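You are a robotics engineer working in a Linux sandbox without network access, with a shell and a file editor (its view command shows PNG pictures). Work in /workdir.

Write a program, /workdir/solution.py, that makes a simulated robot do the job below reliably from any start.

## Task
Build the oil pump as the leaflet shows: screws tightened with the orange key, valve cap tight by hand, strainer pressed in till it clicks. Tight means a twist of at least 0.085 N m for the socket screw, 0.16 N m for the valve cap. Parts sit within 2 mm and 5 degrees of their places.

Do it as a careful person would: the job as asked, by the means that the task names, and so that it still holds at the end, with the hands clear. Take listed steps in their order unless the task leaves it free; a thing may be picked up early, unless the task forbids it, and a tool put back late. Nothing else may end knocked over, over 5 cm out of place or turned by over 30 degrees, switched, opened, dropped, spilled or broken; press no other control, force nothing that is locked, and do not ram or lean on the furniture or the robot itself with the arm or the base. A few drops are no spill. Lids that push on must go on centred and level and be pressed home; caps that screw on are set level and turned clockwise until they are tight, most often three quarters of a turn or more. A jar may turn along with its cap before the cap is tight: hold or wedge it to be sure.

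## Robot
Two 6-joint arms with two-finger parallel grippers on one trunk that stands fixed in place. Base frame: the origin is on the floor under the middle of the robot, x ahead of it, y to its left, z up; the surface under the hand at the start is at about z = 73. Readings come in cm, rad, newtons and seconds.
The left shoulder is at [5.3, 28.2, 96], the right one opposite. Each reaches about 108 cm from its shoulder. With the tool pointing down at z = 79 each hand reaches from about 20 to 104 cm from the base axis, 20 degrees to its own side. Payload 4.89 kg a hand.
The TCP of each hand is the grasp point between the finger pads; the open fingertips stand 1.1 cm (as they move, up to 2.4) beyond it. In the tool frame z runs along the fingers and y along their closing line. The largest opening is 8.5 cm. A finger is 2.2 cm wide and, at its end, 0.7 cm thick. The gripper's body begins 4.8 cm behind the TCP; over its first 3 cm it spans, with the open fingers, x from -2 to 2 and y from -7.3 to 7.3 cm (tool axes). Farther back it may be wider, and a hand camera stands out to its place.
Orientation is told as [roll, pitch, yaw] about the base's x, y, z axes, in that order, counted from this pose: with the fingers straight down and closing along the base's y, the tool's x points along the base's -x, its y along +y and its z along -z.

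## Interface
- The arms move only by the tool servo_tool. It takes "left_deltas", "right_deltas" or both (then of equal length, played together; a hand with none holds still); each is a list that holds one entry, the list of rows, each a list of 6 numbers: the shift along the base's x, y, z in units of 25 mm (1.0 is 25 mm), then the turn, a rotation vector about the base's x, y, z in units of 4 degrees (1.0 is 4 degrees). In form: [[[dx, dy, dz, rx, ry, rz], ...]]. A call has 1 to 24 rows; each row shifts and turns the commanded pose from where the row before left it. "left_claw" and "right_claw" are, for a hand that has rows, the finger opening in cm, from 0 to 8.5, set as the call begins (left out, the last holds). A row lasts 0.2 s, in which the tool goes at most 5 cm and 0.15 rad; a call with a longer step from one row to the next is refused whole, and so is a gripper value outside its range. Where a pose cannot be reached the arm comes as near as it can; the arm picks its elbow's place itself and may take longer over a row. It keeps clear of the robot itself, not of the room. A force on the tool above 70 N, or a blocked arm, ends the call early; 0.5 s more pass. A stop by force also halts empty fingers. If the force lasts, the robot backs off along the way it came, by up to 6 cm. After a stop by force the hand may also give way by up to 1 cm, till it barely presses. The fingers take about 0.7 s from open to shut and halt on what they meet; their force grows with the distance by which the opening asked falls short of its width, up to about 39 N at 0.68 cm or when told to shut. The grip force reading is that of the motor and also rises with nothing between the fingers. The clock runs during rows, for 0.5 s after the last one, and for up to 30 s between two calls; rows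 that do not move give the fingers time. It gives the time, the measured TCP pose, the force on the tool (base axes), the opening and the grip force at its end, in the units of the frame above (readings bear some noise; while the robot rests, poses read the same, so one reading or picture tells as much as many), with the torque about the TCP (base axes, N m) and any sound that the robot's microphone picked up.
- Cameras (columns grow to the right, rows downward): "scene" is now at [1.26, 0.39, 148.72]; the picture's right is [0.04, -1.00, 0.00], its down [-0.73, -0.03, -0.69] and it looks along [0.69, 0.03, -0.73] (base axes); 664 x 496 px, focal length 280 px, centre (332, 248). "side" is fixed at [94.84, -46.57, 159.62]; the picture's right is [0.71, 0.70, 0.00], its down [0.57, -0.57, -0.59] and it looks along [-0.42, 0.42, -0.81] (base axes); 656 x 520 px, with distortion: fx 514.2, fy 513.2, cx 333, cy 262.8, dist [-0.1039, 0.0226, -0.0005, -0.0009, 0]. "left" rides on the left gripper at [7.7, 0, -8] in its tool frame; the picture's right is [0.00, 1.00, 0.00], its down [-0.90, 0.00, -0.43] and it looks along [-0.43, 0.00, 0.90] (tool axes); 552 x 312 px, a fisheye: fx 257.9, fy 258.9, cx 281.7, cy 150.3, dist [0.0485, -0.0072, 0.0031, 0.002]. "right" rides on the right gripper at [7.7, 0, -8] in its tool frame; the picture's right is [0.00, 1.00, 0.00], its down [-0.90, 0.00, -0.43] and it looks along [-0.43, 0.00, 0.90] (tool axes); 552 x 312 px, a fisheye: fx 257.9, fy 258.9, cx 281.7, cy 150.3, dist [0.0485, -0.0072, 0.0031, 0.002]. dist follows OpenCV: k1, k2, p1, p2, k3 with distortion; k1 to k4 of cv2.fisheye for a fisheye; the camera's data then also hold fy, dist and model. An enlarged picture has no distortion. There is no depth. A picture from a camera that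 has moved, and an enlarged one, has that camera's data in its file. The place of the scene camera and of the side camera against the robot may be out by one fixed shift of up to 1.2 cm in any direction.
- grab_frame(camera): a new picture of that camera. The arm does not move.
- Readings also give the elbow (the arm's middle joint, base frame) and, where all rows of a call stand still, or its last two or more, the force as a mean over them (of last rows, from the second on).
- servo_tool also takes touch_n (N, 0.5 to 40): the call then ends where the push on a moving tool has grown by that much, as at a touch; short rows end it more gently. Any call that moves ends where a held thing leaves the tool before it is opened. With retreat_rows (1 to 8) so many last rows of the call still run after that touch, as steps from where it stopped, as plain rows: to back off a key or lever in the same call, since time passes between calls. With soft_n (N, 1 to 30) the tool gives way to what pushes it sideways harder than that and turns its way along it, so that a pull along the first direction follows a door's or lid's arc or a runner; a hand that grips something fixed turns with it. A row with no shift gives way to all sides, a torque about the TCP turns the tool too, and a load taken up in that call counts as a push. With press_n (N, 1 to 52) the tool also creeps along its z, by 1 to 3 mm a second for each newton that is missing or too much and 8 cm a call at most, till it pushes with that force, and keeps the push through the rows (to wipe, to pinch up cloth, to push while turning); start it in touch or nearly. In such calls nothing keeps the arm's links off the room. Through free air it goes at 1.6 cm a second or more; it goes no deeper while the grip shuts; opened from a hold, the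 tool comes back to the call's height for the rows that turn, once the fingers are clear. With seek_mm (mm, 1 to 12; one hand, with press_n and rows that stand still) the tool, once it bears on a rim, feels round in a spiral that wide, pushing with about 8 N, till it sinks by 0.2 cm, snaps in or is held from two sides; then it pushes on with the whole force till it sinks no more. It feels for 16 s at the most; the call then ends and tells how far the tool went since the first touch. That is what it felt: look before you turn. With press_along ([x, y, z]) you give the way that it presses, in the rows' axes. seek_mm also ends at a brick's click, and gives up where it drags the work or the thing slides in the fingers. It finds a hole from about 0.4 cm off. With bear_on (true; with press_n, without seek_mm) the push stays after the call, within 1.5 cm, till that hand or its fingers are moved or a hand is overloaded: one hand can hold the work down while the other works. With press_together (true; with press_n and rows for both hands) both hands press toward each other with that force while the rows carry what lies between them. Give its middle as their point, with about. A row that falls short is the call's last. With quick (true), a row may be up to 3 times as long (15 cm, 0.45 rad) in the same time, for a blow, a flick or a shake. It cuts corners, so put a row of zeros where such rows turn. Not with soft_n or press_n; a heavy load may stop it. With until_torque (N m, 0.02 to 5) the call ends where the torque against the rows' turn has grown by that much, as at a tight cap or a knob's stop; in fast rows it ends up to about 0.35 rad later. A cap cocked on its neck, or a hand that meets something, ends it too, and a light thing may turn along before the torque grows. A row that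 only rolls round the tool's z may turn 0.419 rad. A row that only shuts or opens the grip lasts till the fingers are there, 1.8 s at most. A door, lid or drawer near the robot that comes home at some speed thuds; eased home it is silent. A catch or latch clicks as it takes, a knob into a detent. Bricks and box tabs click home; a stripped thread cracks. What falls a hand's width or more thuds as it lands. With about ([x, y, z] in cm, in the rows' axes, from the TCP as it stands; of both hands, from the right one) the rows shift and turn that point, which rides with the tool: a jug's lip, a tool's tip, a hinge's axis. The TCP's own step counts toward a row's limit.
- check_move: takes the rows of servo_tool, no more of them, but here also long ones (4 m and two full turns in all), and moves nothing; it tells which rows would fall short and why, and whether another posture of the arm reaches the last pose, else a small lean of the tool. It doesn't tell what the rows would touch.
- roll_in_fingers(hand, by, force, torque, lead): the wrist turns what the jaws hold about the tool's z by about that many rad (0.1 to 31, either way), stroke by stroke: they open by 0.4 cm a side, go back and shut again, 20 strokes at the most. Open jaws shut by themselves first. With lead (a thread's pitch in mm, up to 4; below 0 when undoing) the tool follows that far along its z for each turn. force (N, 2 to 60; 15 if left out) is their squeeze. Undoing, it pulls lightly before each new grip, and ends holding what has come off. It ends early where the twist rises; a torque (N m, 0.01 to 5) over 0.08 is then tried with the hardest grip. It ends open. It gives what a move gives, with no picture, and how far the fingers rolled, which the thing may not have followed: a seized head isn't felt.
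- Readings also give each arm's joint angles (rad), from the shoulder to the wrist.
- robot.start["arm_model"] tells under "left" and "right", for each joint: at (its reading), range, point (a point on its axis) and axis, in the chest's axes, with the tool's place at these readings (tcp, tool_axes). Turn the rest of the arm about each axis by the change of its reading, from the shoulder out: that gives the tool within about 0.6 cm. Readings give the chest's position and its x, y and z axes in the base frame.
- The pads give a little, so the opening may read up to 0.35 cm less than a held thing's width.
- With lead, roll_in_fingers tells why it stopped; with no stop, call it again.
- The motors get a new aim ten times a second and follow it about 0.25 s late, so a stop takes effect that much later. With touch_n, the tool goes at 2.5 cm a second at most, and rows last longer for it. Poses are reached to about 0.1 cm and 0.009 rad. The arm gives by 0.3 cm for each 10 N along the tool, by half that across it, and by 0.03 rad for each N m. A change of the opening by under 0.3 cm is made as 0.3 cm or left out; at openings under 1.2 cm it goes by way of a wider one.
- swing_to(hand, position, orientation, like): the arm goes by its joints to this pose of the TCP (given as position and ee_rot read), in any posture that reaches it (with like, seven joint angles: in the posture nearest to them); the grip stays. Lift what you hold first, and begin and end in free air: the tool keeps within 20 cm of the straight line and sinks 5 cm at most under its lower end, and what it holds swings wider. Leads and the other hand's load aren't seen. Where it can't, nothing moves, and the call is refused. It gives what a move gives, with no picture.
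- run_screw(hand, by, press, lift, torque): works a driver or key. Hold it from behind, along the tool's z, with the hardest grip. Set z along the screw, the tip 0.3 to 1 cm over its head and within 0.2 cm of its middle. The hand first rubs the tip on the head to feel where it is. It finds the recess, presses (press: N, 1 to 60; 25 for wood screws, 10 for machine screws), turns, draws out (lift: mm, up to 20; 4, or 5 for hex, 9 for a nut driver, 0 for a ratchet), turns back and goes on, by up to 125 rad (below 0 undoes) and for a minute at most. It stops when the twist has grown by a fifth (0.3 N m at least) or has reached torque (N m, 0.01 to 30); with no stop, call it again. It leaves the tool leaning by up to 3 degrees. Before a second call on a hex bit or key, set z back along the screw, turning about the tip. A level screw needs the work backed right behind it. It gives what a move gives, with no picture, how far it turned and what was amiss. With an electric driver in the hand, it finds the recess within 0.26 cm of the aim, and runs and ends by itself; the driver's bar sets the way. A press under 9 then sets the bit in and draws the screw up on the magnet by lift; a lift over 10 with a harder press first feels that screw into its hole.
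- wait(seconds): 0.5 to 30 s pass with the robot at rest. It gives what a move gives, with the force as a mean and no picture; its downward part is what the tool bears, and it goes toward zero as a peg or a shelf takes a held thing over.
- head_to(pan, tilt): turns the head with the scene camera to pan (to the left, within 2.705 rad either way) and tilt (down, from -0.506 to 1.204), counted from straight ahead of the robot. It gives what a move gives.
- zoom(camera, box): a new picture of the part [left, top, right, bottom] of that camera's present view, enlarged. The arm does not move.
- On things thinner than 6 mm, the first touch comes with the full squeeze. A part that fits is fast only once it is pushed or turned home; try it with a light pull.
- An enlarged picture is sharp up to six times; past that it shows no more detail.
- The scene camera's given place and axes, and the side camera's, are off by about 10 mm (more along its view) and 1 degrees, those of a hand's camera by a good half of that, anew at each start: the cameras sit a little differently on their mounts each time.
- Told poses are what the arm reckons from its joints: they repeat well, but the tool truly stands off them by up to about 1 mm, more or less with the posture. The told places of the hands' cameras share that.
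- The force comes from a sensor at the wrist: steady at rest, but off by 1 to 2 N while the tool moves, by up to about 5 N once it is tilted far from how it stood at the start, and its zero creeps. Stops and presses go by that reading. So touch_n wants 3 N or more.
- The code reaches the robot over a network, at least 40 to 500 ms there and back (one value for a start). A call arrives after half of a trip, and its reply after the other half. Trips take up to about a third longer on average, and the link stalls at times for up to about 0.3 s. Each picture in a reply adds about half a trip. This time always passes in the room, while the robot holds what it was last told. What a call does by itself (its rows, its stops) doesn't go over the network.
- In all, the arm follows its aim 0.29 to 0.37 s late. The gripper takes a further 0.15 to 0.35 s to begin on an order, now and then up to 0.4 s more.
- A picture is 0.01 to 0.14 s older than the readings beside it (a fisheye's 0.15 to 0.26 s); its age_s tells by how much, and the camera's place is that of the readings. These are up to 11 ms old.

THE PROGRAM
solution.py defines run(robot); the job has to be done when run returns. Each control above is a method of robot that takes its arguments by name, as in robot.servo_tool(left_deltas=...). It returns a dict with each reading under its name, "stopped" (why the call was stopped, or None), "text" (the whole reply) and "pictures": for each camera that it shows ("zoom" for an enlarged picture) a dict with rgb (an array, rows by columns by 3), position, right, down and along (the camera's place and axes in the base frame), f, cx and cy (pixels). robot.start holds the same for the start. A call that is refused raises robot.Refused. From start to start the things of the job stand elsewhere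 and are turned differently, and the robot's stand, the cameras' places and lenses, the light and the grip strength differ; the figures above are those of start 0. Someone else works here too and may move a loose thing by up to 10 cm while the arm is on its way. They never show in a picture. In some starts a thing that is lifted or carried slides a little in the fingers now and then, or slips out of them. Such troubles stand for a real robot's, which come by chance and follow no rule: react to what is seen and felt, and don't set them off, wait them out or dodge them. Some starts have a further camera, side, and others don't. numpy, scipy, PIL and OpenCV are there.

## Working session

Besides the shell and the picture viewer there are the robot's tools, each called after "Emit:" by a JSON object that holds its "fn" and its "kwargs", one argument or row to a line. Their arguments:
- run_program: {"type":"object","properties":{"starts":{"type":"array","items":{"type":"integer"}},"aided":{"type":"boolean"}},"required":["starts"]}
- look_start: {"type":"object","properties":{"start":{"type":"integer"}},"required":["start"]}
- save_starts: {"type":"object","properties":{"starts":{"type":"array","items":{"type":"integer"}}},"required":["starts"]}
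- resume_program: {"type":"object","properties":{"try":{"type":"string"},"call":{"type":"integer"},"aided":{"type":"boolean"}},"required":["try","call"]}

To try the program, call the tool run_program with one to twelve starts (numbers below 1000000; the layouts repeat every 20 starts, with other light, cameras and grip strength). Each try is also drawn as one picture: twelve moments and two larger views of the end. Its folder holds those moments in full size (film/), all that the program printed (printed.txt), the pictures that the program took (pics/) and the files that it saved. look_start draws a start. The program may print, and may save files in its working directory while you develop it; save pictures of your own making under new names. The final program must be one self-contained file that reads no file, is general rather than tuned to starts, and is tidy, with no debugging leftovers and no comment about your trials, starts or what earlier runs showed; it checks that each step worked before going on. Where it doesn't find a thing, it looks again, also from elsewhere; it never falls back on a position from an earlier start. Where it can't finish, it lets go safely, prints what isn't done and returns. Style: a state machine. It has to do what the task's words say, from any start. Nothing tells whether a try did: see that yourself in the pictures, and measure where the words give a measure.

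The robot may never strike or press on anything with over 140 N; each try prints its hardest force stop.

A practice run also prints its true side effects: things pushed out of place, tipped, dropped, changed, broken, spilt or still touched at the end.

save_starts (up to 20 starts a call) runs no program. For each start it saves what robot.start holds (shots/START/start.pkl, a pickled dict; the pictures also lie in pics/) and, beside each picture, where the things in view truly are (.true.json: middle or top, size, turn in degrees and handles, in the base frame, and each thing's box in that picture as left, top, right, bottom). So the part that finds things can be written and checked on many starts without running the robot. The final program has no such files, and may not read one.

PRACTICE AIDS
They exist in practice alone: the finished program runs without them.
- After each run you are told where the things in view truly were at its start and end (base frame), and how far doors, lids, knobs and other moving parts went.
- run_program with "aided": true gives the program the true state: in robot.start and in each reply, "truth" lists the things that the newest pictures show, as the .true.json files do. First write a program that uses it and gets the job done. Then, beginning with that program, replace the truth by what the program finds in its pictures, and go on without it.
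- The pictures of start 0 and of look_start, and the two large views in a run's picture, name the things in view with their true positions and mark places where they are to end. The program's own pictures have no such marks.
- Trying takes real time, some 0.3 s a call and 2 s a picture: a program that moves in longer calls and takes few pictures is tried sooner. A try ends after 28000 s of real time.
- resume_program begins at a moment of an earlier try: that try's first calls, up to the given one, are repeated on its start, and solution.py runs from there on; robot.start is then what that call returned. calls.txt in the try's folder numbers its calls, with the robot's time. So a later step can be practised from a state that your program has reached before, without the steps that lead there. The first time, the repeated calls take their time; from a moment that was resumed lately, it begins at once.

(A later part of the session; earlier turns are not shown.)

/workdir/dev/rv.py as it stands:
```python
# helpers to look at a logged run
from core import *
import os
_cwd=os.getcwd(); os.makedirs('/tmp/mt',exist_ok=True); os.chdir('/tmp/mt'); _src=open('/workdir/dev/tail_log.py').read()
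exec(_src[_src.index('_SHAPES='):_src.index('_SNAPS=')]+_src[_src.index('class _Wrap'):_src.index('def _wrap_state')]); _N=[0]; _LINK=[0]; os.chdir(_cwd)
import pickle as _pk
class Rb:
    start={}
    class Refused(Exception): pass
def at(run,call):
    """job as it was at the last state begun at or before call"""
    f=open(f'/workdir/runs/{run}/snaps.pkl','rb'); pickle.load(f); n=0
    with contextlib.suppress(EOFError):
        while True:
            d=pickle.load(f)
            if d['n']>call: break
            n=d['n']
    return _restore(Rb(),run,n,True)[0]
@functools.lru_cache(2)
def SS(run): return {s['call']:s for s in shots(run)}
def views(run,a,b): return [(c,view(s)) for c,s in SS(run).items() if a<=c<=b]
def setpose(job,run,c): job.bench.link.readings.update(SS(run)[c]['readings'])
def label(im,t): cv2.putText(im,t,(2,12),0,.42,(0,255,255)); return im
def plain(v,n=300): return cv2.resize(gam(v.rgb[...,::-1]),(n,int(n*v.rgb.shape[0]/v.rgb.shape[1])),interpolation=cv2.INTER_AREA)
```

```bash
cd /workdir; ls; wc -l src/*; ls dev; ls runs; cat dev/t57.py
```

```text
__pycache__
dev
mk.sh
mont.py
pics
runs
shots
solution.py
src
src_old
src_v13
start0
tab.py
v
   327 src/a_geometry.py
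    64 src/b_things.py
   199 src/c_vision.py
   220 src/d_arm.py
   208 src/e_search.py
   386 src/f_bench.py
   155 src/g_grips.py
   171 src/h_finder.py
   190 src/i_hands.py
   226 src/j_fitter.py
   292 src/k_job.py
  2438 total
L.sh
agg.py
cal.pkl
col.pkl
core.py
e1.py
e2.py
e3.py
e3lib.py
e4.py
ed.py
fitdim.py
he.json
ld.py
lib0.py
m1.py
m2.py
mock.py
mt.py
o1.txt
o2.txt
ortho.py
own.pkl
p1.py
p2.py
p3.py
p4.py
p5.py
p6.py
poses.pkl
rv.py
t1.py
t10.py
t11.py
t12.py
t13.py
t2.py
t20.py
t21.py
t22.py
t3.py
t30.py
t31.py
t32.py
t33.py
t34.py
t35.py
t36.py
t37.py
t38.py
t4.py
t40.py
t41.py
t42.py
t43.py
t44.py
t45.py
t46.py
t47.py
t5.py
t50.py
t51.py
t52.py
t53.py
t54.py
t55.py
t56.py
t57.py
t6.py
t7.py
t8.py
t9.py
t_cal.py
t_show.py
tail_log.py
world0.pkl
world1.pkl
world12.pkl
world13.pkl
world16.pkl
world17.pkl
world2.pkl
world3.pkl
world4.pkl
world6.pkl
world7.pkl
world9.pkl
002_start0
003_start0
003_start17
004_start0
004_start1
004_start12
004_start13
004_start16
004_start17
004_start2
004_start3
004_start4
004_start6
004_start7
004_start9
005_start2
006_start2
007_start2
008_start2
009_start2
010_start2
011_start2
012_start2
013_start10
013_start11
013_start14
013_start15
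013_start18
013_start19
013_start22
013_start37
013_start5
013_start8
014_start14
014_start15
014_start21
014_start26
014_start57
from rv import *
for run,cs in (('014_start15',(685,713,727,780,798,884,937,965,983)),('014_start14',(513,542,559,579,597,754))):
  for c in cs:
    j=at(run,c); name=j.finder.known(KINDS['key'])[0]; old=j.bench.things[name]
    vs=[v for _,v in views(run,c-6,c)][-3:]; j.bench.close_looks=lambda *a:vs
    j.sighting=s=j.finder.examine(name); b=j.bench.things[name]; j.step=STOW_KEY; t=time.time()
    out=[]
    for m in (0,2):
        j.misses=m; arm,g=j.choose_grip(); out.append('%s %s w%.1f lean%.0f tipz%.2f'%(arm.side[0],g.style.name,g.width,np.degrees(angle(g.T[:3,2],-Z)),apply(g.T,fingertip(g.width)*Z)[2]))
    print(c,'%.2f'%s.evidence,b.middle.round(1),'tip %.2f hnd %.2f'%(b.T[2,3],apply(b.T,9.4*Z)[2]),out,'%.1fs'%(time.time()-t),flush=True)
```

```bash
cd /workdir; cat src/a_geometry* src/b_things*
```

```text
"""Builds the oil pump of the leaflet with two arms and their hand cameras.

Lengths are in cm, angles in rad, forces in N. A pose is a 4 x 4 matrix in the
base frame. Each part's own z axis points the way that is up in the finished
pump, and its origin lies in the middle of its lower end.
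"""
import collections
import contextlib
import copy
import enum
import functools
import itertools

import cv2
import numpy as np
from numpy.lib.stride_tricks import sliding_window_view
from scipy import ndimage
from scipy.spatial.transform import Rotation

X, Y, Z = np.eye(3)


class Setback(Exception):
    """Something did not work out; the message says how."""


class NotFound(Setback):
    """A part is nowhere on the table."""


class NoWay(Setback):
    """An arm cannot get to where it should."""


class BaseMoved(Setback):
    """The pump, or the key's post, has to be found anew."""


# ------------------------------------------------------------------ geometry

def unit(v):
    v = np.asarray(v, float)
    return v / np.maximum(np.linalg.norm(v, axis=-1, keepdims=True), 1e-12)


def rot(vector):
    return Rotation.from_rotvec(vector).as_matrix()


def rotvec(matrix):
    return Rotation.from_matrix(matrix).as_rotvec()


def pose(axes=None, origin=(0, 0, 0)):
    T = np.eye(4)
    if axes is not None:
        T[:3, :3] = axes
    T[:3, 3] = origin
    return T


def shift(x=0.0, y=0.0, z=0.0):
    return pose(origin=(x, y, z))


def inv(T):
    return pose(T[:3, :3].T, -T[:3, :3].T @ T[:3, 3])


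def apply(T, points):
    return np.asarray(points, float) @ T[:3, :3].T + T[:3, 3]


def moved(T, by):
    return shift(*by) @ T


def turned(T, vector, about):
    """The pose T after a turn by the rotation vector about a point."""
    R = rot(vector)
    return pose(R, about - R @ about) @ T


def frame(z, x=X):
    """Axes with this z, and an x as near as can be to the given one."""
    z = unit(z)
    y = np.cross(z, x)
    y = unit(y if np.linalg.norm(y) > 1e-6 else np.cross(z, np.roll(x, 1)))
    return np.column_stack([np.cross(y, z), y, z])


def bearing(azimuth, tilt=np.pi / 2):
    """The direction that leans from the vertical by tilt, toward the azimuth."""
    return np.array([np.cos(azimuth) * np.sin(tilt), np.sin(azimuth) * np.sin(tilt), np.cos(tilt)])


def angle(a, b):
    return float(np.arccos(np.clip(unit(a) @ unit(b), -1, 1)))


def turn_between(a, b):
    """The angle by which two poses are turned against each other."""
    return float(np.arccos(np.clip((np.sum(a[:3, :3] * b[:3, :3]) - 1) / 2, -1, 1)))


def halfway(a, b):
    step = inv(a) @ b
    return a @ pose(rot(rotvec(step[:3, :3]) / 2), step[:3, 3] / 2)


def heading(T):
    return float(np.arctan2(T[1, 0], T[0, 0]))


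def spread(low, high, step):
    """The middles of equal pieces, at most step long, between low and high."""
    count = max(1, int(np.ceil((high - low) / step - 1e-9)))
    return low + (high - low) * (np.arange(count) + 0.5) / count


def grid(*axes):
    return np.stack(np.meshgrid(*axes, indexing='ij'), -1)


def arc(x, y, z, radius, step, first=0.0, last=2 * np.pi):
    """Points and tangents along a level circle."""
    a = spread(first, last, min(step / radius, 0.4))
    points = np.column_stack([x + radius * np.cos(a), y + radius * np.sin(a), np.full(len(a), z)])
    return points, np.column_stack([-np.sin(a), np.cos(a), 0 * a])


def segment(start, end, step):
    """Points and tangents along a straight edge."""
    start, way = np.asarray(start, float), np.subtract(end, start)
    length = np.linalg.norm(way)
    points = start + spread(0, length, step)[:, None] * way / length
    return points, np.tile(way / length, (len(points), 1))


def joined(pieces):
    return tuple(np.concatenate(column) for column in zip(*pieces))


class Post:
    """An upright cylinder with bevelled ends."""

    def __init__(self, radius, z0, z1, stuff=None, bevel=(0.0, 0.0), at=(0.0, 0.0), edged=True):
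        self.radius, self.z0, self.z1, self.stuff = radius, z0, z1, stuff
        self.bevel, self.at, self.edged = bevel, np.array(at, float), edged
        self.low = np.array([at[0] - radius, at[1] - radius, z0])
        self.high = np.array([at[0] + radius, at[1] + radius, z1])

    def distance(self, p):
        side = np.hypot(p[..., 0] - self.at[0], p[..., 1] - self.at[1]) - self.radius
        below, above = self.z0 - p[..., 2], p[..., 2] - self.z1
        end = np.maximum(below, above)
        d = np.where((side > 0) & (end > 0), np.hypot(side, end), np.maximum(side, end))
        if any(self.bevel):
            cut = np.maximum(below + self.bevel[0], above + self.bevel[1]) + side
            d = np.maximum(d, cut * 0.7071)
        return d

    def edges(self, step):
        rims = {(self.z0, self.radius - self.bevel[0]), (self.z0 + self.bevel[0], self.radius),
                (self.z1, self.radius - self.bevel[1]), (self.z1 - self.bevel[1], self.radius)}
        return [arc(*self.at, z, r, step) for z, r in sorted(rims)]

    def flanks(self, eye, step):
        """The two lines along which the eye grazes the cylinder."""
        way = eye[:2] - self.at
        far = np.linalg.norm(way)
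        if far < 1.05 * self.radius or far < 0.12 * abs(eye[2] - self.z1):
            return []
        lines = []
        for sign in (-1, 1):
            a = np.arctan2(way[1], way[0]) + sign * np.arccos(self.radius / far)
            x, y = self.at + self.radius * np.array([np.cos(a), np.sin(a)])
            lines.append(segment((x, y, self.z0 + self.bevel[0]), (x, y, self.z1 - self.bevel[1]), step))
        return lines

    def surface(self, step):
        inner = self.radius - max(self.bevel)
        low, high = self.z0 + self.bevel[0], self.z1 - self.bevel[1]
        rings = [(z, self.radius) for z in np.linspace(low, high, int((high - low) / step) + 2)]
        rings += [(z, r) for z in (self.z0, self.z1) for r in spread(0, inner, step)]
        return np.concatenate([arc(*self.at, z, r, step)[0] for z, r in rings])


class Block:
    """A box along the axes; its upright edges may be rounded."""

    def __init__(self, xs, ys, zs, stuff=None, corner=0.0, edged=True):
        self.low, self.high = np.array([xs, ys, zs], float).T
        self.stuff, self.corner, self.edged = stuff, corner, edged

    def distance(self, p):
        q = np.abs(p - (self.low + self.high) / 2) - (self.high - self.low) / 2
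        a, b, end = q[..., 0] + self.corner, q[..., 1] + self.corner, q[..., 2]
        side = np.where((a > 0) & (b > 0), np.hypot(a, b), np.maximum(a, b)) - self.corner
        return np.where((side > 0) & (end > 0), np.hypot(side, end), np.maximum(side, end))

    def edges(self, step):
        (x0, y0, z0), (x1, y1, z1), c = self.low, self.high, self.corner
        lines = [segment((x0 + c, y, z), (x1 - c, y, z), step) for y in (y0, y1) for z in (z0, z1)]
        lines += [segment((x, y0 + c, z), (x, y1 - c, z), step) for x in (x0, x1) for z in (z0, z1)]
        if not c:
            lines += [segment((x, y, z0), (x, y, z1), step) for x in (x0, x1) for y in (y0, y1)]
        return lines

    def flanks(self, eye, step):
        return []

    def surface(self, step):
        counts = np.ceil((self.high - self.low) / step).astype(int) + 1
        points = grid(*map(np.linspace, self.low, self.high, counts)).reshape(-1, 3)
        return points[((points == self.low) | (points == self.high)).any(1)]


class Bar(Block):
    """A box with all its edges rounded."""

    def distance(self, p):
        q = np.abs(p - (self.low + self.high) / 2) - (self.high - self.low) / 2 + self.corner
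        return np.linalg.norm(np.maximum(q, 0), axis=-1) + np.minimum(q.max(-1), 0) - self.corner

    def edges(self, step):
        return []

    def flanks(self, eye, step):
        core = Block(*zip(self.low + self.corner, self.high - self.corner))
        points, tangents = joined(core.edges(step))
        across = self.corner * unit(np.cross(tangents, points - eye))
        lines = [(points + across, tangents), (points - across, tangents)]
        return [(p[self.distance(p) > -1e-3], t[self.distance(p) > -1e-3]) for p, t in lines]


class Shape:
    """A rigid thing made of posts and blocks; marks are further edges on it, such as holes."""

    def __init__(self, solids, marks=(), step=0.2):
        self.solids, self.step = solids, step
        self.round = all(isinstance(s, Post) and not s.at.any() for s in solids)
        self.low = np.min([s.low for s in solids], 0)
        self.high = np.max([s.high for s in solids], 0)
        self.middle = (self.low + self.high) / 2
        self.reach = float(np.linalg.norm(self.high - self.low) / 2)
        self.marks = list(marks)
        self._edges, self._surface, self._looks = None, {}, {}

    def distance(self, points):
        return np.minimum.reduce([s.distance(points) for s in self.solids])

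    def surface(self, step):
        """Points on the outside."""
        if step not in self._surface:
            points = np.concatenate([s.surface(step) for s in self.solids])
            self._surface[step] = points[self.distance(points) > -1e-3]
        return self._surface[step]

    def hides(self, points, eye, margin=-0.012):
        """Which points lie behind this shape, seen from the eye."""
        way = unit(eye - points)
        with np.errstate(divide='ignore', invalid='ignore'):
            a, b = (self.low - 0.3 - points) / way, (self.high + 0.3 - points) / way
        enter = np.maximum(np.nanmax(np.minimum(a, b), 1), 0.03)
        leave = np.minimum(np.nanmin(np.maximum(a, b), 1), np.linalg.norm(eye - points, axis=1) - 2.5)
        hidden, crossing = np.zeros(len(points), bool), leave > enter
        if crossing.any():
            t = enter[crossing, None] + (leave - enter)[crossing, None] * np.linspace(0, 1, 26) ** 1.6
            samples = points[crossing, None] + t[..., None] * way[crossing, None]
            hidden[crossing] = self.distance(samples).min(1) < margin
        return hidden

    def outline(self, eye):
        """Points and tangents of the edges that the eye sees."""
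        edged = [s for s in self.solids if s.edged]
        if self._edges is None:
            self._edges = joined([e for s in edged for e in s.edges(self.step)] + self.marks)
        points, tangents = joined([self._edges] + [f for s in edged for f in s.flanks(eye, self.step)])
        seen = ~self.hides(points, eye)
        return points[seen], tangents[seen]

    def look(self, way):
        """How the shape looks from a direction: its outline, and by stuff the points on it and around it."""
        key = tuple(np.round(unit(way) * 9).astype(int))
        if key not in self._looks:
            axes, line = frame(key), np.linspace(-1, 1, 33) * self.reach
            rays = self.middle + grid(1.2 * line, 1.2 * line, -line).reshape(-1, len(line), 3) @ axes.T
            gaps = np.array([s.distance(rays) for s in self.solids])
            gap = gaps.min(0)
            first = np.arange(len(rays)), np.maximum(gap, 0).argmin(1)
            stuff = np.array([s.stuff for s in self.solids])[gaps.argmin(0)[first]]
            nearest = gap.min(1) / self.reach
            on, around = nearest < -0.03, (nearest > 0.07) & (nearest < 0.18)
            patches = {name: (rays[first][on & (stuff == name)], rays[first][around & (stuff == name)])
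                       for name in set(stuff[on])}
            self._looks[key] = self.outline(self.middle + 25 * axes[:, 2]), patches
        return self._looks[key]


class Body:
    """A shape at a pose."""

    def __init__(self, shape, T):
        self.shape, self.T = shape, T

    @property
    def middle(self):
        return apply(self.T, self.shape.middle)

    @property
    def axis(self):
        return self.T[:3, 2]

    @property
    def bottom(self):
        return float(apply(self.T, self.shape.surface(0.2))[:, 2].min())

    def at(self, T):
        return Body(self.shape, T)

    def distance(self, points):
        return self.shape.distance(apply(inv(self.T), points))

    def hides(self, points, eye, margin):
        back = inv(self.T)
        return self.shape.hides(apply(back, points), apply(back, eye), margin)


# -------------------------------------------------------------------- things

FACE = 4.6
COVER_THICKNESS = 0.8
GEAR_SEATS = (-1.5, 0.0), (1.5, 0.0)
PIN_HOLES = (-3.6, 1.9), (3.6, 1.9)
SCREW_HOLES = (-3.8, -1.9), (3.8, -1.9), (0.0, 2.2)
VALVE, INLET = (-6.4, 0.0), (6.6, 0.0)
PLATE_TOP = 1.4
BOARD_TOP = 0.9

PUMP = Shape(
    [Block((-9, 9), (-5.5, 5.5), (0, PLATE_TOP), 'blue'),
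     Block((-4.6, 4.6), (-2.8, 2.8), (1.4, FACE), 'steel', corner=1.0),
     Block((-1.2, 1.2), (-5.0, 5.0), (1.4, 2.3), 'steel', edged=False),
     Block((-6, 6), (-0.8, 0.8), (1.4, 3.6), 'steel', edged=False),
     Post(1.4, 1.4, 5.15, 'steel', at=VALVE), Post(1.0, 5.15, 6.0, 'steel', at=VALVE, edged=False),
     Post(1.4, 1.4, 5.6, 'steel', at=INLET)],
    [arc(*at, FACE, 0.405, 0.13) for at in PIN_HOLES] + [arc(*at, FACE, 0.3, 0.1) for at in SCREW_HOLES]
    + [arc(x, y, FACE, 1.785, 0.3, np.arctan2(0, x) - 1.9, np.arctan2(0, x) + 1.9) for x, y in GEAR_SEATS]
    + [arc(*VALVE, 6.0, 0.615, 0.2), arc(*INLET, 5.6, 0.81, 0.2)], step=0.4)

COVER = Shape(
    [Block((-4.6, 4.6), (-2.8, 2.8), (0, COVER_THICKNESS), 'green', corner=1.0)]
    + [Post(1.05, COVER_THICKNESS, 1.3, 'green', at=at) for at in GEAR_SEATS],
    [arc(*at, z, 0.42, 0.13) for at in PIN_HOLES for z in (0, COVER_THICKNESS)]
    + [arc(*at, z, 0.33, 0.1) for at in SCREW_HOLES for z in (0, COVER_THICKNESS)]
    + [arc(*at, z, 0.63, 0.2) for at in GEAR_SEATS for z in (0, 1.3)], step=0.3)


def gear_shape(height, stuff):
    return Shape([Post(0.6, 0, 1.0, 'steel', (0.12, 0)), Post(0.6, 2.6, height, 'steel', (0, 0.12)),
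                  Post(1.14, 1.0, 2.6, stuff, edged=False), Post(1.7, 1.12, 2.48, stuff, edged=False)],
                 [arc(0, 0, z, 1.14, 0.15) for z in (1.0, 2.6)], step=0.13)


LONG_GEAR = gear_shape(6.4, 'steel')
SHORT_GEAR = gear_shape(4.2, 'black')
PIN = Shape([Post(0.395, 0, 2.4, 'brass', (0.11, 0.11))], step=0.1)
SCREW = Shape([Post(0.29, 0, 1.3, 'black', (0.08, 0)), Post(0.5, 1.3, 1.9, 'black', (0, 0.04))], step=0.07)
PLUNGER = Shape([Post(0.6, 0, 1.4, 'steel', (0.1, 0.1)), Post(0.3, 1.4, 4.4, 'steel', (0, 0.06))], step=0.13)
SPRING = Shape([Post(0.53, 0, 3.2, 'red')], step=0.11)
CAP = Shape([Post(1.5, 0, 2.6, 'brass', (0, 0.15))], [arc(0, 0, 0, 0.95, 0.2)], step=0.2)
STRAINER = Shape([Post(0.7, 0, 1.2, 'steel', (0.12, 0)), Post(1.0, 1.2, 2.6, 'black'),
                  Post(2.1, 2.6, 3.8, 'black', (0.2, 0)), Post(2.1, 3.5, 4.0, 'black', (0, 0.2), edged=False),
                  Post(1.8, 3.7, 4.005, 'steel', edged=False)], step=0.18)
KEY = Shape([Post(0.27, 0, 8.6, 'steel'), Bar((-3.6, 3.6), (-0.8, 0.8), (8.6, 10.2), 'orange', corner=0.4)], step=0.2)
KEY_POST = Shape([Post(1.0, BOARD_TOP, 4.9, 'wood')], [arc(0, 0, 4.9, 0.375, 0.1)], step=0.2)
KEY_POST_ON_BOARD = shift(7.0, 4.0)


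def board_shape(rings, others=()):
    return Shape([Block((-12.5, 12.5), (-12, 12), (0, BOARD_TOP), 'wood'), *others]
                 + [Post(radius, BOARD_TOP, top, 'wood', at=at) for at, radius, top in rings], step=0.5)


GEAR_BOARD = board_shape([((-7, 3), 1.4, 1.9), ((8.5, 2), 1.3, 1.9), ((-4.5, -6.5), 1.25, 1.7),
                          ((1, -6.5), 1.3, 1.7), ((8.5, -6.5), 1.3, 1.9)])
COVER_BOARD = board_shape([((x, -7), 1.08, 1.7) for x in (-9, -4)] + [((x, -7), 0.92, 1.7) for x in (1, 5.5, 10)],
                          [Block((x - 0.4, x + 0.4), (2.3, 6.7), (BOARD_TOP, 1.7), 'wood') for x in (-8, -3)])
LEAFLET_LEAN = np.radians(30)
LEAFLET = Shape([Block((0, 0.6), (-21, 21), (0, 30), 'paper')], step=1.0)
```

```bash
cd /workdir; cat src/f_bench* 
```

```text
# --------------------------------------------------------------------- bench

TABLE_TOP = 73.0
CRUISE = TABLE_TOP + 9.0
LINE_OF_SIGHT = unit((0, -0.2, 1))


def tilted(yaw=0.0, pitch=0.0, roll=0.0):
    """Tool axes turned so from straight down; a pitch above zero points the fingers back at the robot."""
    return rot(yaw * Z) @ rot(pitch * Y) @ rot(roll * X) @ HAND_DOWN


def raised(body):
    """A board or the pump without the plate that it stands on."""
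    return Body(Shape(body.shape.solids[1:]), body.T)


class Bench:
    """Knows what stands where, and gets the arms and their cameras round it."""

    def __init__(self, robot):
        self.link = Link(robot)
        self.left, self.right = self.arms = Arm(self.link, 'left'), Arm(self.link, 'right')
        self.things = {}
        self.fitted = {}

    def other(self, arm):
        return self.right if arm is self.left else self.left

    def arms_for(self, point):
        """Both arms, the one on the point's side first."""
        return self.arms if point[1] > 0 else self.arms[::-1]

    @property
    def middle(self):
        """The place on the table midway between the boards."""
        return (self.things['gear board'].T[:3, 3] + self.things['cover board'].T[:3, 3]) / 2

    def place(self, name, body):
        """Notes where a thing is; the pump takes its fitted parts along, and the cover's board its post."""
        self.things[name] = body
        if name == 'pump':
            self.things.update({part: local.at(body.T @ local.T) for part, local in self.fitted.items()})
        if name == 'cover board':
            self.things['post'] = Body(KEY_POST, body.T @ KEY_POST_ON_BOARD)

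    def around(self, point, within, without=()):
        return [body for name, body in self.things.items() if name not in without and body.distance(point) < within]

    # ---- keeping clear

    def clearance(self, points, without=(), limit=3.0):
        """How far each point is from the things on the bench, counted up to the limit."""
        flat = points.reshape(-1, 3)
        room, centre = np.full(len(flat), limit), flat.mean(0)
        for body in self.around(centre, np.linalg.norm(flat - centre, axis=1).max() + limit, without):
            local = apply(inv(body.T), flat)
            near = ((local > body.shape.low - limit) & (local < body.shape.high + limit)).all(1)
            room[near] = np.minimum(room[near], body.shape.distance(local[near]))
        return room.reshape(points.shape[:-1])

    def room(self, arm, T, opening=None, without=(), loaded=True, alone=False):
        """The least room, up to 3 cm, that the arm with what it holds has at a tool pose."""
        links = arm.links(T)
        if links is None:
            return -np.inf
        points, radii = hand_balls(round(arm.opening if opening is None else opening, 1))
        room = min(3.0, (self.clearance(apply(T, points), without, 3.6) - radii).min(),
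                   (self.clearance(links[0], without, 9.0) - links[1]).min())
        if loaded and arm.load:
            room = min(room, self.clearance(apply(T @ arm.load.T, arm.load.shape.surface(0.5)), without).min())
        return room if alone else min(room, self.room_between(arm, T, self.other(arm).pose, opening))

    def room_between(self, arm, T, other_T, opening=None):
        """The least room between the two arms at these tool poses."""
        other, opening = self.other(arm), round(arm.opening if opening is None else opening, 1)
        hands = Body(hand_shape(opening), T), Body(hand_shape(other.opening), other_T)
        links, gaps = (arm.links(T), other.links(other_T)), [3.0]
        for balls, hand in zip(links, hands[::-1]):
            if balls:
                gaps.append((hand.distance(balls[0]) - balls[1]).min())
        if all(links):
            (mine, my_radii), (others, other_radii) = links
            gaps.append((np.linalg.norm(mine[:, None] - others, axis=2) - my_radii[:, None] - other_radii).min())
        if np.linalg.norm(T[:3, 3] - other_T[:3, 3]) < 35:
            points, radii = hand_balls(opening)
            gaps.append((hands[1].distance(apply(T, points)) - radii).min())
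        return float(min(gaps))

    # ---- moving

    def lowest(self, arm, T):
        """The height of the lowest point of the hand and its load at a tool pose."""
        hand = apply(T, hand_balls(round(arm.opening, 1))[0])[:, 2].min()
        return min(hand, arm.load.at(T @ arm.load.T).bottom) if arm.load else hand

    def exits(self, arm, end):
        """Clear ways, as lists of poses, from a tool pose up to where the hand passes over all the parts."""
        least = max(self.room(arm, end), -3.0)
        least = min(0.7 * least, least, 1.2) - 0.08
        for back, aside in ((0, 0), (5, 0), (10, 0), (0, 3), (0, 7), (4, 4), (16, 0)):
            for azimuth in spread(0, 2 * np.pi, 0.8) if aside else [0]:
                out = moved(end @ shift(z=-back), aside * bearing(azimuth))
                way = [out] * bool(back or aside)
                rise = CRUISE - self.lowest(arm, out)
                while rise < 26 and self.room(arm, moved(out, max(rise, 0) * Z)) < 1.25:
                    rise = max(rise, 0) + 2
                way += [moved(out, rise * Z)] * bool(rise > 0)
                if rise < 26 and self.clear(arm, [end, *way], least):
                    yield way

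    def clear(self, arm, corners, least):
        """Whether the arm keeps so much room along the straight lines between tool poses."""
        return all(self.room(arm, T) > least for a, b in itertools.pairwise(corners) for T in arm.between(a, b, 1.5))

    def ways(self, arm, start, goal, low):
        """Clear ways between two tool poses, by their corners; unless low, they pass over all the parts."""
        least = min(self.room(arm, start), self.room(arm, goal))
        near = np.linalg.norm((goal - start)[:2, 3]) < 2.5 and turn_between(start, goal) < 0.5
        if (low or near) and self.clear(arm, [start, goal], min(0.7 * least, least, 1.2) - 0.08):
            yield [start, goal]
        outs, ins = ([way for way in itertools.islice(self.exits(arm, end), 2)] for end in (start, goal))
        for out, into in itertools.product(outs, ins):
            a, b = [start, *out][-1], [goal, *into][-1]
            top = max(a[2, 3], b[2, 3])
            detours = [[]] + [[moved(T, (top + rise - T[2, 3]) * Z) for T in (a, b)] for rise in (0, 4, 9, 16)]
            for height, rise in itertools.product((96, 106), (0, 6)):
                front = arm.posed((42, (start[1, 3] + goal[1, 3]) / 2, height))
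                detours.append([moved(a, rise * Z), front, moved(b, rise * Z)])
            detours += [[a @ shift(z=-first), b @ shift(z=-last)] for first, last in ((0, 8), (8, 0), (8, 8), (14, 14))]
            for detour in detours:
                if self.clear(arm, [a, *detour, b], 1.1):
                    yield [start, *out, *detour, *into[::-1], goal]

    def route(self, arm, start, goal, low=False):
        """A clear path from one tool pose to another, or None."""
        corners = self.room(arm, goal) >= 0 and next(self.ways(arm, start, goal, low), None)
        if not corners:
            return None
        legs = [(a, b) for a, b in itertools.pairwise(corners) if np.abs(a - b).max() > 1e-6]
        return [T for a, b in legs for T in arm.between(a, b) + [b]] or [goal]

    def travel(self, arm, goal, opening=None, low=False):
        """Takes the arm through free air to a tool pose."""
        if opening is not None and abs(opening - arm.opening) > 0.25:
            self.set_opening(arm, opening)
        for _ in range(3):
            path = self.route(arm, arm.pose, goal, low)
            if path or any(True for _ in self.exits(arm, arm.pose)) and self.room(arm, arm.pose) > 0:
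                break
            self.wriggle(arm)
        if not path:
            raise NoWay(f'the {arm.side} arm finds no clear way')
        self.follow(arm, path)

    def wriggle(self, arm):
        """Makes the small move that gains most room for an arm that is hemmed in or at the end of its reach."""
        start, spin = arm.pose, np.clip(arm.spin(arm.pose), 0.2 - SPIN_LIMIT, SPIN_LIMIT - 0.2)
        position, along = start[:3, 3], start[:3, 2]
        for far, lean in ((2.5, 0.25), (5, 0.5), (9, 0.9)):
            options = [arm.posed(position + far * way, along - down * Z, spin)
                       for down in (0, lean) for way in (0 * Z, -along, Z, X, -X, Y, -Y)]
            goal = max(options, key=lambda T: self.room(arm, T) + max(self.room(arm, halfway(start, T)), -3))
            if self.room(arm, goal) > 0:
                break
        self.creep(arm, goal, 10)

    def set_opening(self, arm, opening):
        """Opens or shuts the empty fingers, after rising to where they have room for it."""
        if min(self.room(arm, arm.pose, width) for width in (opening, (opening + arm.opening) / 2)) < 0.3:
            for way in itertools.islice(self.exits(arm, arm.pose), 1):
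                path = [T for a, b in itertools.pairwise([arm.pose, *way]) for T in arm.between(a, b) + [b]]
                if path:
                    self.follow(arm, path)
        arm.grip(opening)

    def follow(self, arm, path):
        stopped = self.link.play({arm: path})['stopped']
        if stopped:
            raise Setback(f'the {arm.side} arm was stopped: {stopped}')
        if np.linalg.norm(arm.pose[:3, 3] - path[-1][:3, 3]) > 0.6:
            raise Setback(f'the {arm.side} arm fell short')

    def creep(self, arm, goal, touch, stride=0.5):
        """Moves straight and slowly to a tool pose or till the tool meets something; returns how far it falls short."""
        short = np.inf
        for _ in range(3):
            stopped = self.link.play({arm: arm.between(arm.pose, goal, stride, 0.04)}, touch_n=touch)['stopped']
            before, short = short, float(np.linalg.norm(arm.pose[:3, 3] - goal[:3, 3]))
            if arm.load and arm.opening < 0.15:
                raise Setback(f'the load has slipped from the {arm.side} hand')
            if not stopped or short < 0.12 or short > before - 0.1:
                break
        return short

    def rest(self, arm):
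        """Sends the arm out of the way."""
        if np.linalg.norm((arm.pose - arm.home)[:3, 3]) > 2:
            self.travel(arm, arm.home)

    # ---- looking

    def station(self, arm, eye, axes):
        """The tool pose, with these axes, that puts the arm's camera at the eye."""
        return pose(axes, eye - axes @ arm.camera[:3, 3])

    def facing(self, arm, target, distance, axes):
        """The tool pose, with these axes, from which the camera sees the target clear of the fingers."""
        return self.station(arm, target - distance * axes @ arm.camera[:3, :3] @ LINE_OF_SIGHT, axes)

    def vantage(self, arm, target, sides, near):
        """A free tool pose, turned much like near, that sees the target from the first side that it can; or None."""
        sight = frame(arm.camera[:3, :3] @ LINE_OF_SIGHT)
        for side, far in itertools.product(sides, (24, 29)):
            rolls = [frame(-side) @ rot(roll * Z) @ sight.T for roll in spread(0, 2 * np.pi, 0.4)]
            for axes in sorted(rolls, key=lambda axes: turn_between(axes, near))[:7]:
                T = self.facing(arm, target, far, axes)
                if self.room(arm, T) > 2:
                    return T
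        return None

    def close_looks(self, arm, body, radius):
        """Pictures of a body from three sides, or none if the arm cannot get there."""
        target, points = body.middle, apply(body.T, body.shape.surface(0.6))
        blockers = [other for other in self.around(target, 20) if other.distance(target) > 0.3]
        options = []
        for yaw, pitch, roll in ((0, 0, 0), (0, -0.3, 0), (0, 0, 0.35), (0, -0.3, 0.35), (0.9, 0, 0), (-0.9, 0, 0),
                                 (0, 0.35, 0), (0, -0.6, 0), (0, 0, -0.35)):
            axes = tilted(yaw, pitch, roll)
            for far, (back, aside) in itertools.product(
                    (21, 26), ((0.1, 0), (0.55, 0.3), (0.55, -0.3), (0.15, 0.4), (0.15, -0.4))):
                eye = target + far * axes @ unit((back, aside, -1))
                T = self.station(arm, eye, axes)
                if self.room(arm, T, FULL_OPEN, alone=True) > 1.5:
                    hidden = np.mean(np.any([other.hides(points, eye, -0.02) for other in blockers], 0))
                    options.append((T, unit(eye - target), far / 30 + 2 * hidden + 0.3 * (abs(yaw) + abs(pitch) + abs(roll))))
            if len(options) > 13:
                break
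        if len(options) < 3:
            return []

        def worth(trio):
            a, b, c = (way for _, way, _ in trio)
            return 3 * min(angle(a, b), angle(b, c), angle(a, c), 0.5) - sum(cost for _, _, cost in trio)

        views = []
        self.rest(self.other(arm))
        trio = max(itertools.combinations(options, 3), key=worth)
        spares = sorted((option for option in options if all(option is not other for other in trio)), key=lambda option: option[2])
        for T, _, _ in [*trio, *spares[:5]]:
            if len(views) < 3:
                with contextlib.suppress(NoWay):
                    self.travel(arm, T, FULL_OPEN)
                    views.append(arm.close_view(target, radius))
        return views if len(views) > 1 else []

    def survey(self, arm, centre):
        """Whole and enlarged pictures of about 50 by 50 cm of the table, from two places."""
        wide, close = [], []
        self.rest(self.other(arm))
        for back, inward, pitch in ((2, -3, 0.2), (18, 7, 0)):
            eye = np.array([centre[0] - back, centre[1] - inward * arm.sign, TABLE_TOP + 43])
            toward = np.array([np.sign(50 - eye[0]), -np.sign(eye[1]), 0])
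            options = (self.station(arm, eye + step * toward, tilted(0, pitch)) for step in range(0, 30, 3))
            T = next((T for T in options if self.room(arm, T, FULL_OPEN) > 2), None)
            if T is not None:
                self.travel(arm, T, FULL_OPEN)
                wide.append(arm.wide_view())
                for x, y in itertools.product((-11, 7), (-12, 12)):
                    close.append(arm.close_view(np.array([centre[0] + x, centre[1] + y, TABLE_TOP]), 15))
        return wide, close

    # ---- getting to know the bench

    def overview(self, back):
        """A whole picture of the bench from each hand."""
        goals = {arm: pose(tilted(0, 0.2), (56 - back, 22 * arm.sign, 110 + back)) for arm in self.arms}
        self.link.play({arm: arm.between(arm.pose, goal) for arm, goal in goals.items()},
                       dict.fromkeys(self.arms, FULL_OPEN), rest=1)
        views = [arm.wide_view() for arm in self.arms]
        for arm, view in zip(self.arms, views):
            arm.white = view.white = mat_colour(view, TABLE_TOP)
        return views

    def spot_pump(self, views):
        """The pump, roughly and perhaps the wrong way round, by its blue plate."""
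        plan = Plan(views, TABLE_TOP + 1)
        score, pump = plan.slab(plan.share('blue'), PUMP, spread(0, np.pi, 0.06), TABLE_TOP)
        if score < 0.2:
            raise Setback('the pump is not in sight')
        return pump

    def spot_board(self, name, shape, plan):
        """Notes roughly where a board is: the gears' board lies left of the pump, the cover's right of it."""
        side = (plan.places[..., 1] > self.things['pump'].T[1, 3]) == (shape is GEAR_BOARD)
        score, board = plan.slab(plan.share('wood') * side, shape, spread(-0.6, 0.6, 0.03) - np.pi / 2, TABLE_TOP)
        if score < 0.5:
            raise Setback(f'the {name} is not in sight')
        self.place(name, board)

    def chart(self, views):
        """Finds the boards, the table's edges and the leaflet in whole pictures."""
        plan = Plan(views, TABLE_TOP + 1)
        xs, ys = plan.places[:, 0, 0], plan.places[0, :, 1]
        self.spot_board('gear board', GEAR_BOARD, plan)
        self.spot_board('cover board', COVER_BOARD, plan)
        x, y, _ = self.middle

        plan = Plan(views, TABLE_TOP)
        mat = plan.share('mat')
        across = ys[ndimage.minimum_filter1d(mat[(xs > x - 30) & (xs < x - 16)].mean(0), 5) > 0.5]
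        along = xs[ndimage.minimum_filter1d(mat[:, np.abs(ys - y) < 30].mean(1), 5) > 0.5]
        if not len(across) or not len(along) or across[-1] < y + 40:
            raise Setback('the edges of the table are not in sight')
        table = Block((min(along[0], x - 35), x + 38), (min(across[0], y - 55) - 1, across[-1] + 1), (TABLE_TOP - 4, TABLE_TOP))
        self.things['table'] = Body(Shape([table]), pose())
        self.things['wall'] = Body(Shape([Block((-50, 150), (across[-1] + 2, 150), (0, 250))]), pose())
        self.things['back wall'] = Body(Shape([Block((x + 38, 200), (-150, 150), (0, 250))]), pose())

        paper = plan.share('paper') * (xs > x + 10)[:, None] * (np.abs(ys - y) < 50) > 0.5
        paper = ndimage.binary_opening(ndimage.binary_closing(paper, np.ones((1, 9))), np.ones((2, 25)))
        foot = np.argmax(paper.sum(1) * plan.STEP > 25)
        if foot:
            run = np.convolve(paper[foot:foot + 4].any(0), np.ones(int(42 / plan.STEP)), 'same')
            origin = xs[foot], ys[run == run.max()].mean(), TABLE_TOP
            self.things['leaflet'] = Body(LEAFLET, pose(rot(LEAFLET_LEAN * Y), origin))

    def refine_board(self, name, views):
        self.place(name, fit(self.things[name], views, 0.8, give=(1, 1, 0.02, 1e-4, 1e-4, 0.05))[0])

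    def calibrate(self, arm):
        """Finds how the arm's camera truly sits, and where the pump is; returns the camera's correction."""
        pump = self.things['pump']
        target, views = apply(pump.T, FACE * Z), []
        self.rest(self.other(arm))
        for yaw, pitch, roll, far in ((0, 0.1, 0, 25), (-1.1, 0, 0, 21), (0, -0.3, 0, 24), (1.1, 0, 0, 21),
                                      (0, 0.4, 0, 21), (0, 0, -0.35 * arm.sign, 22), (0, 0, 0.3 * arm.sign, 22)):
            options = (self.facing(arm, target, far + more, tilted(yaw, pitch, roll)) for more in (0, 3, 6))
            T = next((T for T in options if self.room(arm, T, FULL_OPEN) > 2.5), None)
            if T is not None:
                self.travel(arm, T, FULL_OPEN)
                views.append(arm.close_view(target, 9 if views else 11.5))
        if len(views) < 5:
            raise Setback(f'the {arm.side} camera cannot get round the pump')
        found = []
        for half_turn in (0, np.pi):
            start = pump.at(pump.T @ pose(rot(half_turn * Z)))
            seen, _ = max((fit(start.at(moved(start.T, (x, y, 0))), views[:1], 0.7, give=(1, 1, 1, 0.01, 0.01, 0.1))
                           for x in (-1, 0, 1) for y in (-1, 0, 1)), key=lambda pair: pair[1])
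            for share in (0, 0.5, 1):
                x, y = (seen.T + share * (start.T - seen.T))[:2, 3]
                guess = seen.at(pose(rot(heading(seen.T) * Z), (x, y, TABLE_TOP)))
                first = inv(views[0].T) @ guess.T @ inv(seen.T) @ views[0].T
                placed, error, _ = calibrate(guess, [view.corrected(first) for view in views], 1.0)
                placed, rest, agree = calibrate(placed, [view.corrected(first @ error) for view in views], 0.25)
                found.append((agree, placed, first @ error @ rest))
        agree, placed, error = max(found, key=lambda trio: trio[0])
        worst = min(fit(placed, [view.corrected(error)], 0.1, give=(1e-3,) * 6)[1] for view in views)
        if agree < 0.5 or worst < 0.3:
            raise Setback(f'the {arm.side} camera does not make out the pump')
        self.place('pump', placed)
        arm.mount_error = arm.mount_error @ error
        return error

    def find_post(self, arm):
        """Finds the key's post anew after its board has been moved."""
        wide, close = self.survey(arm, self.things['cover board'].middle)
        self.spot_board('cover board', COVER_BOARD, Plan(wide, TABLE_TOP + 1))
        self.refine_board('cover board', close)

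    def find_pump(self, arm):
        """Finds the pump anew after it has been moved."""
        self.rest(self.other(arm))
        self.travel(arm, pose(tilted(0, 0.2), (self.middle[0] - 14, self.middle[1] + 6 * arm.sign, 106)), FULL_OPEN)
        rough = self.spot_pump([arm.wide_view()])
        views = [arm.close_view(rough.middle, 13)]
        guesses = [rough.at(moved(rough.T, (x, y, 0)) @ pose(rot(turn * Z)))
                   for x, y, turn in itertools.product((-1, 0, 1), (-1, 0, 1), (0, np.pi))]
        found = [fit(guess, views, 0.7, [part.at(guess.T @ part.T) for part in self.fitted.values()],
                     give=(1, 1, 0.03, 1e-4, 1e-4, 0.1)) for guess in guesses]
        pump, agree = max(found, key=lambda pair: pair[1])
        if agree < 0.45:
            raise Setback('the pump cannot be made out')
        self.place('pump', pump)
```

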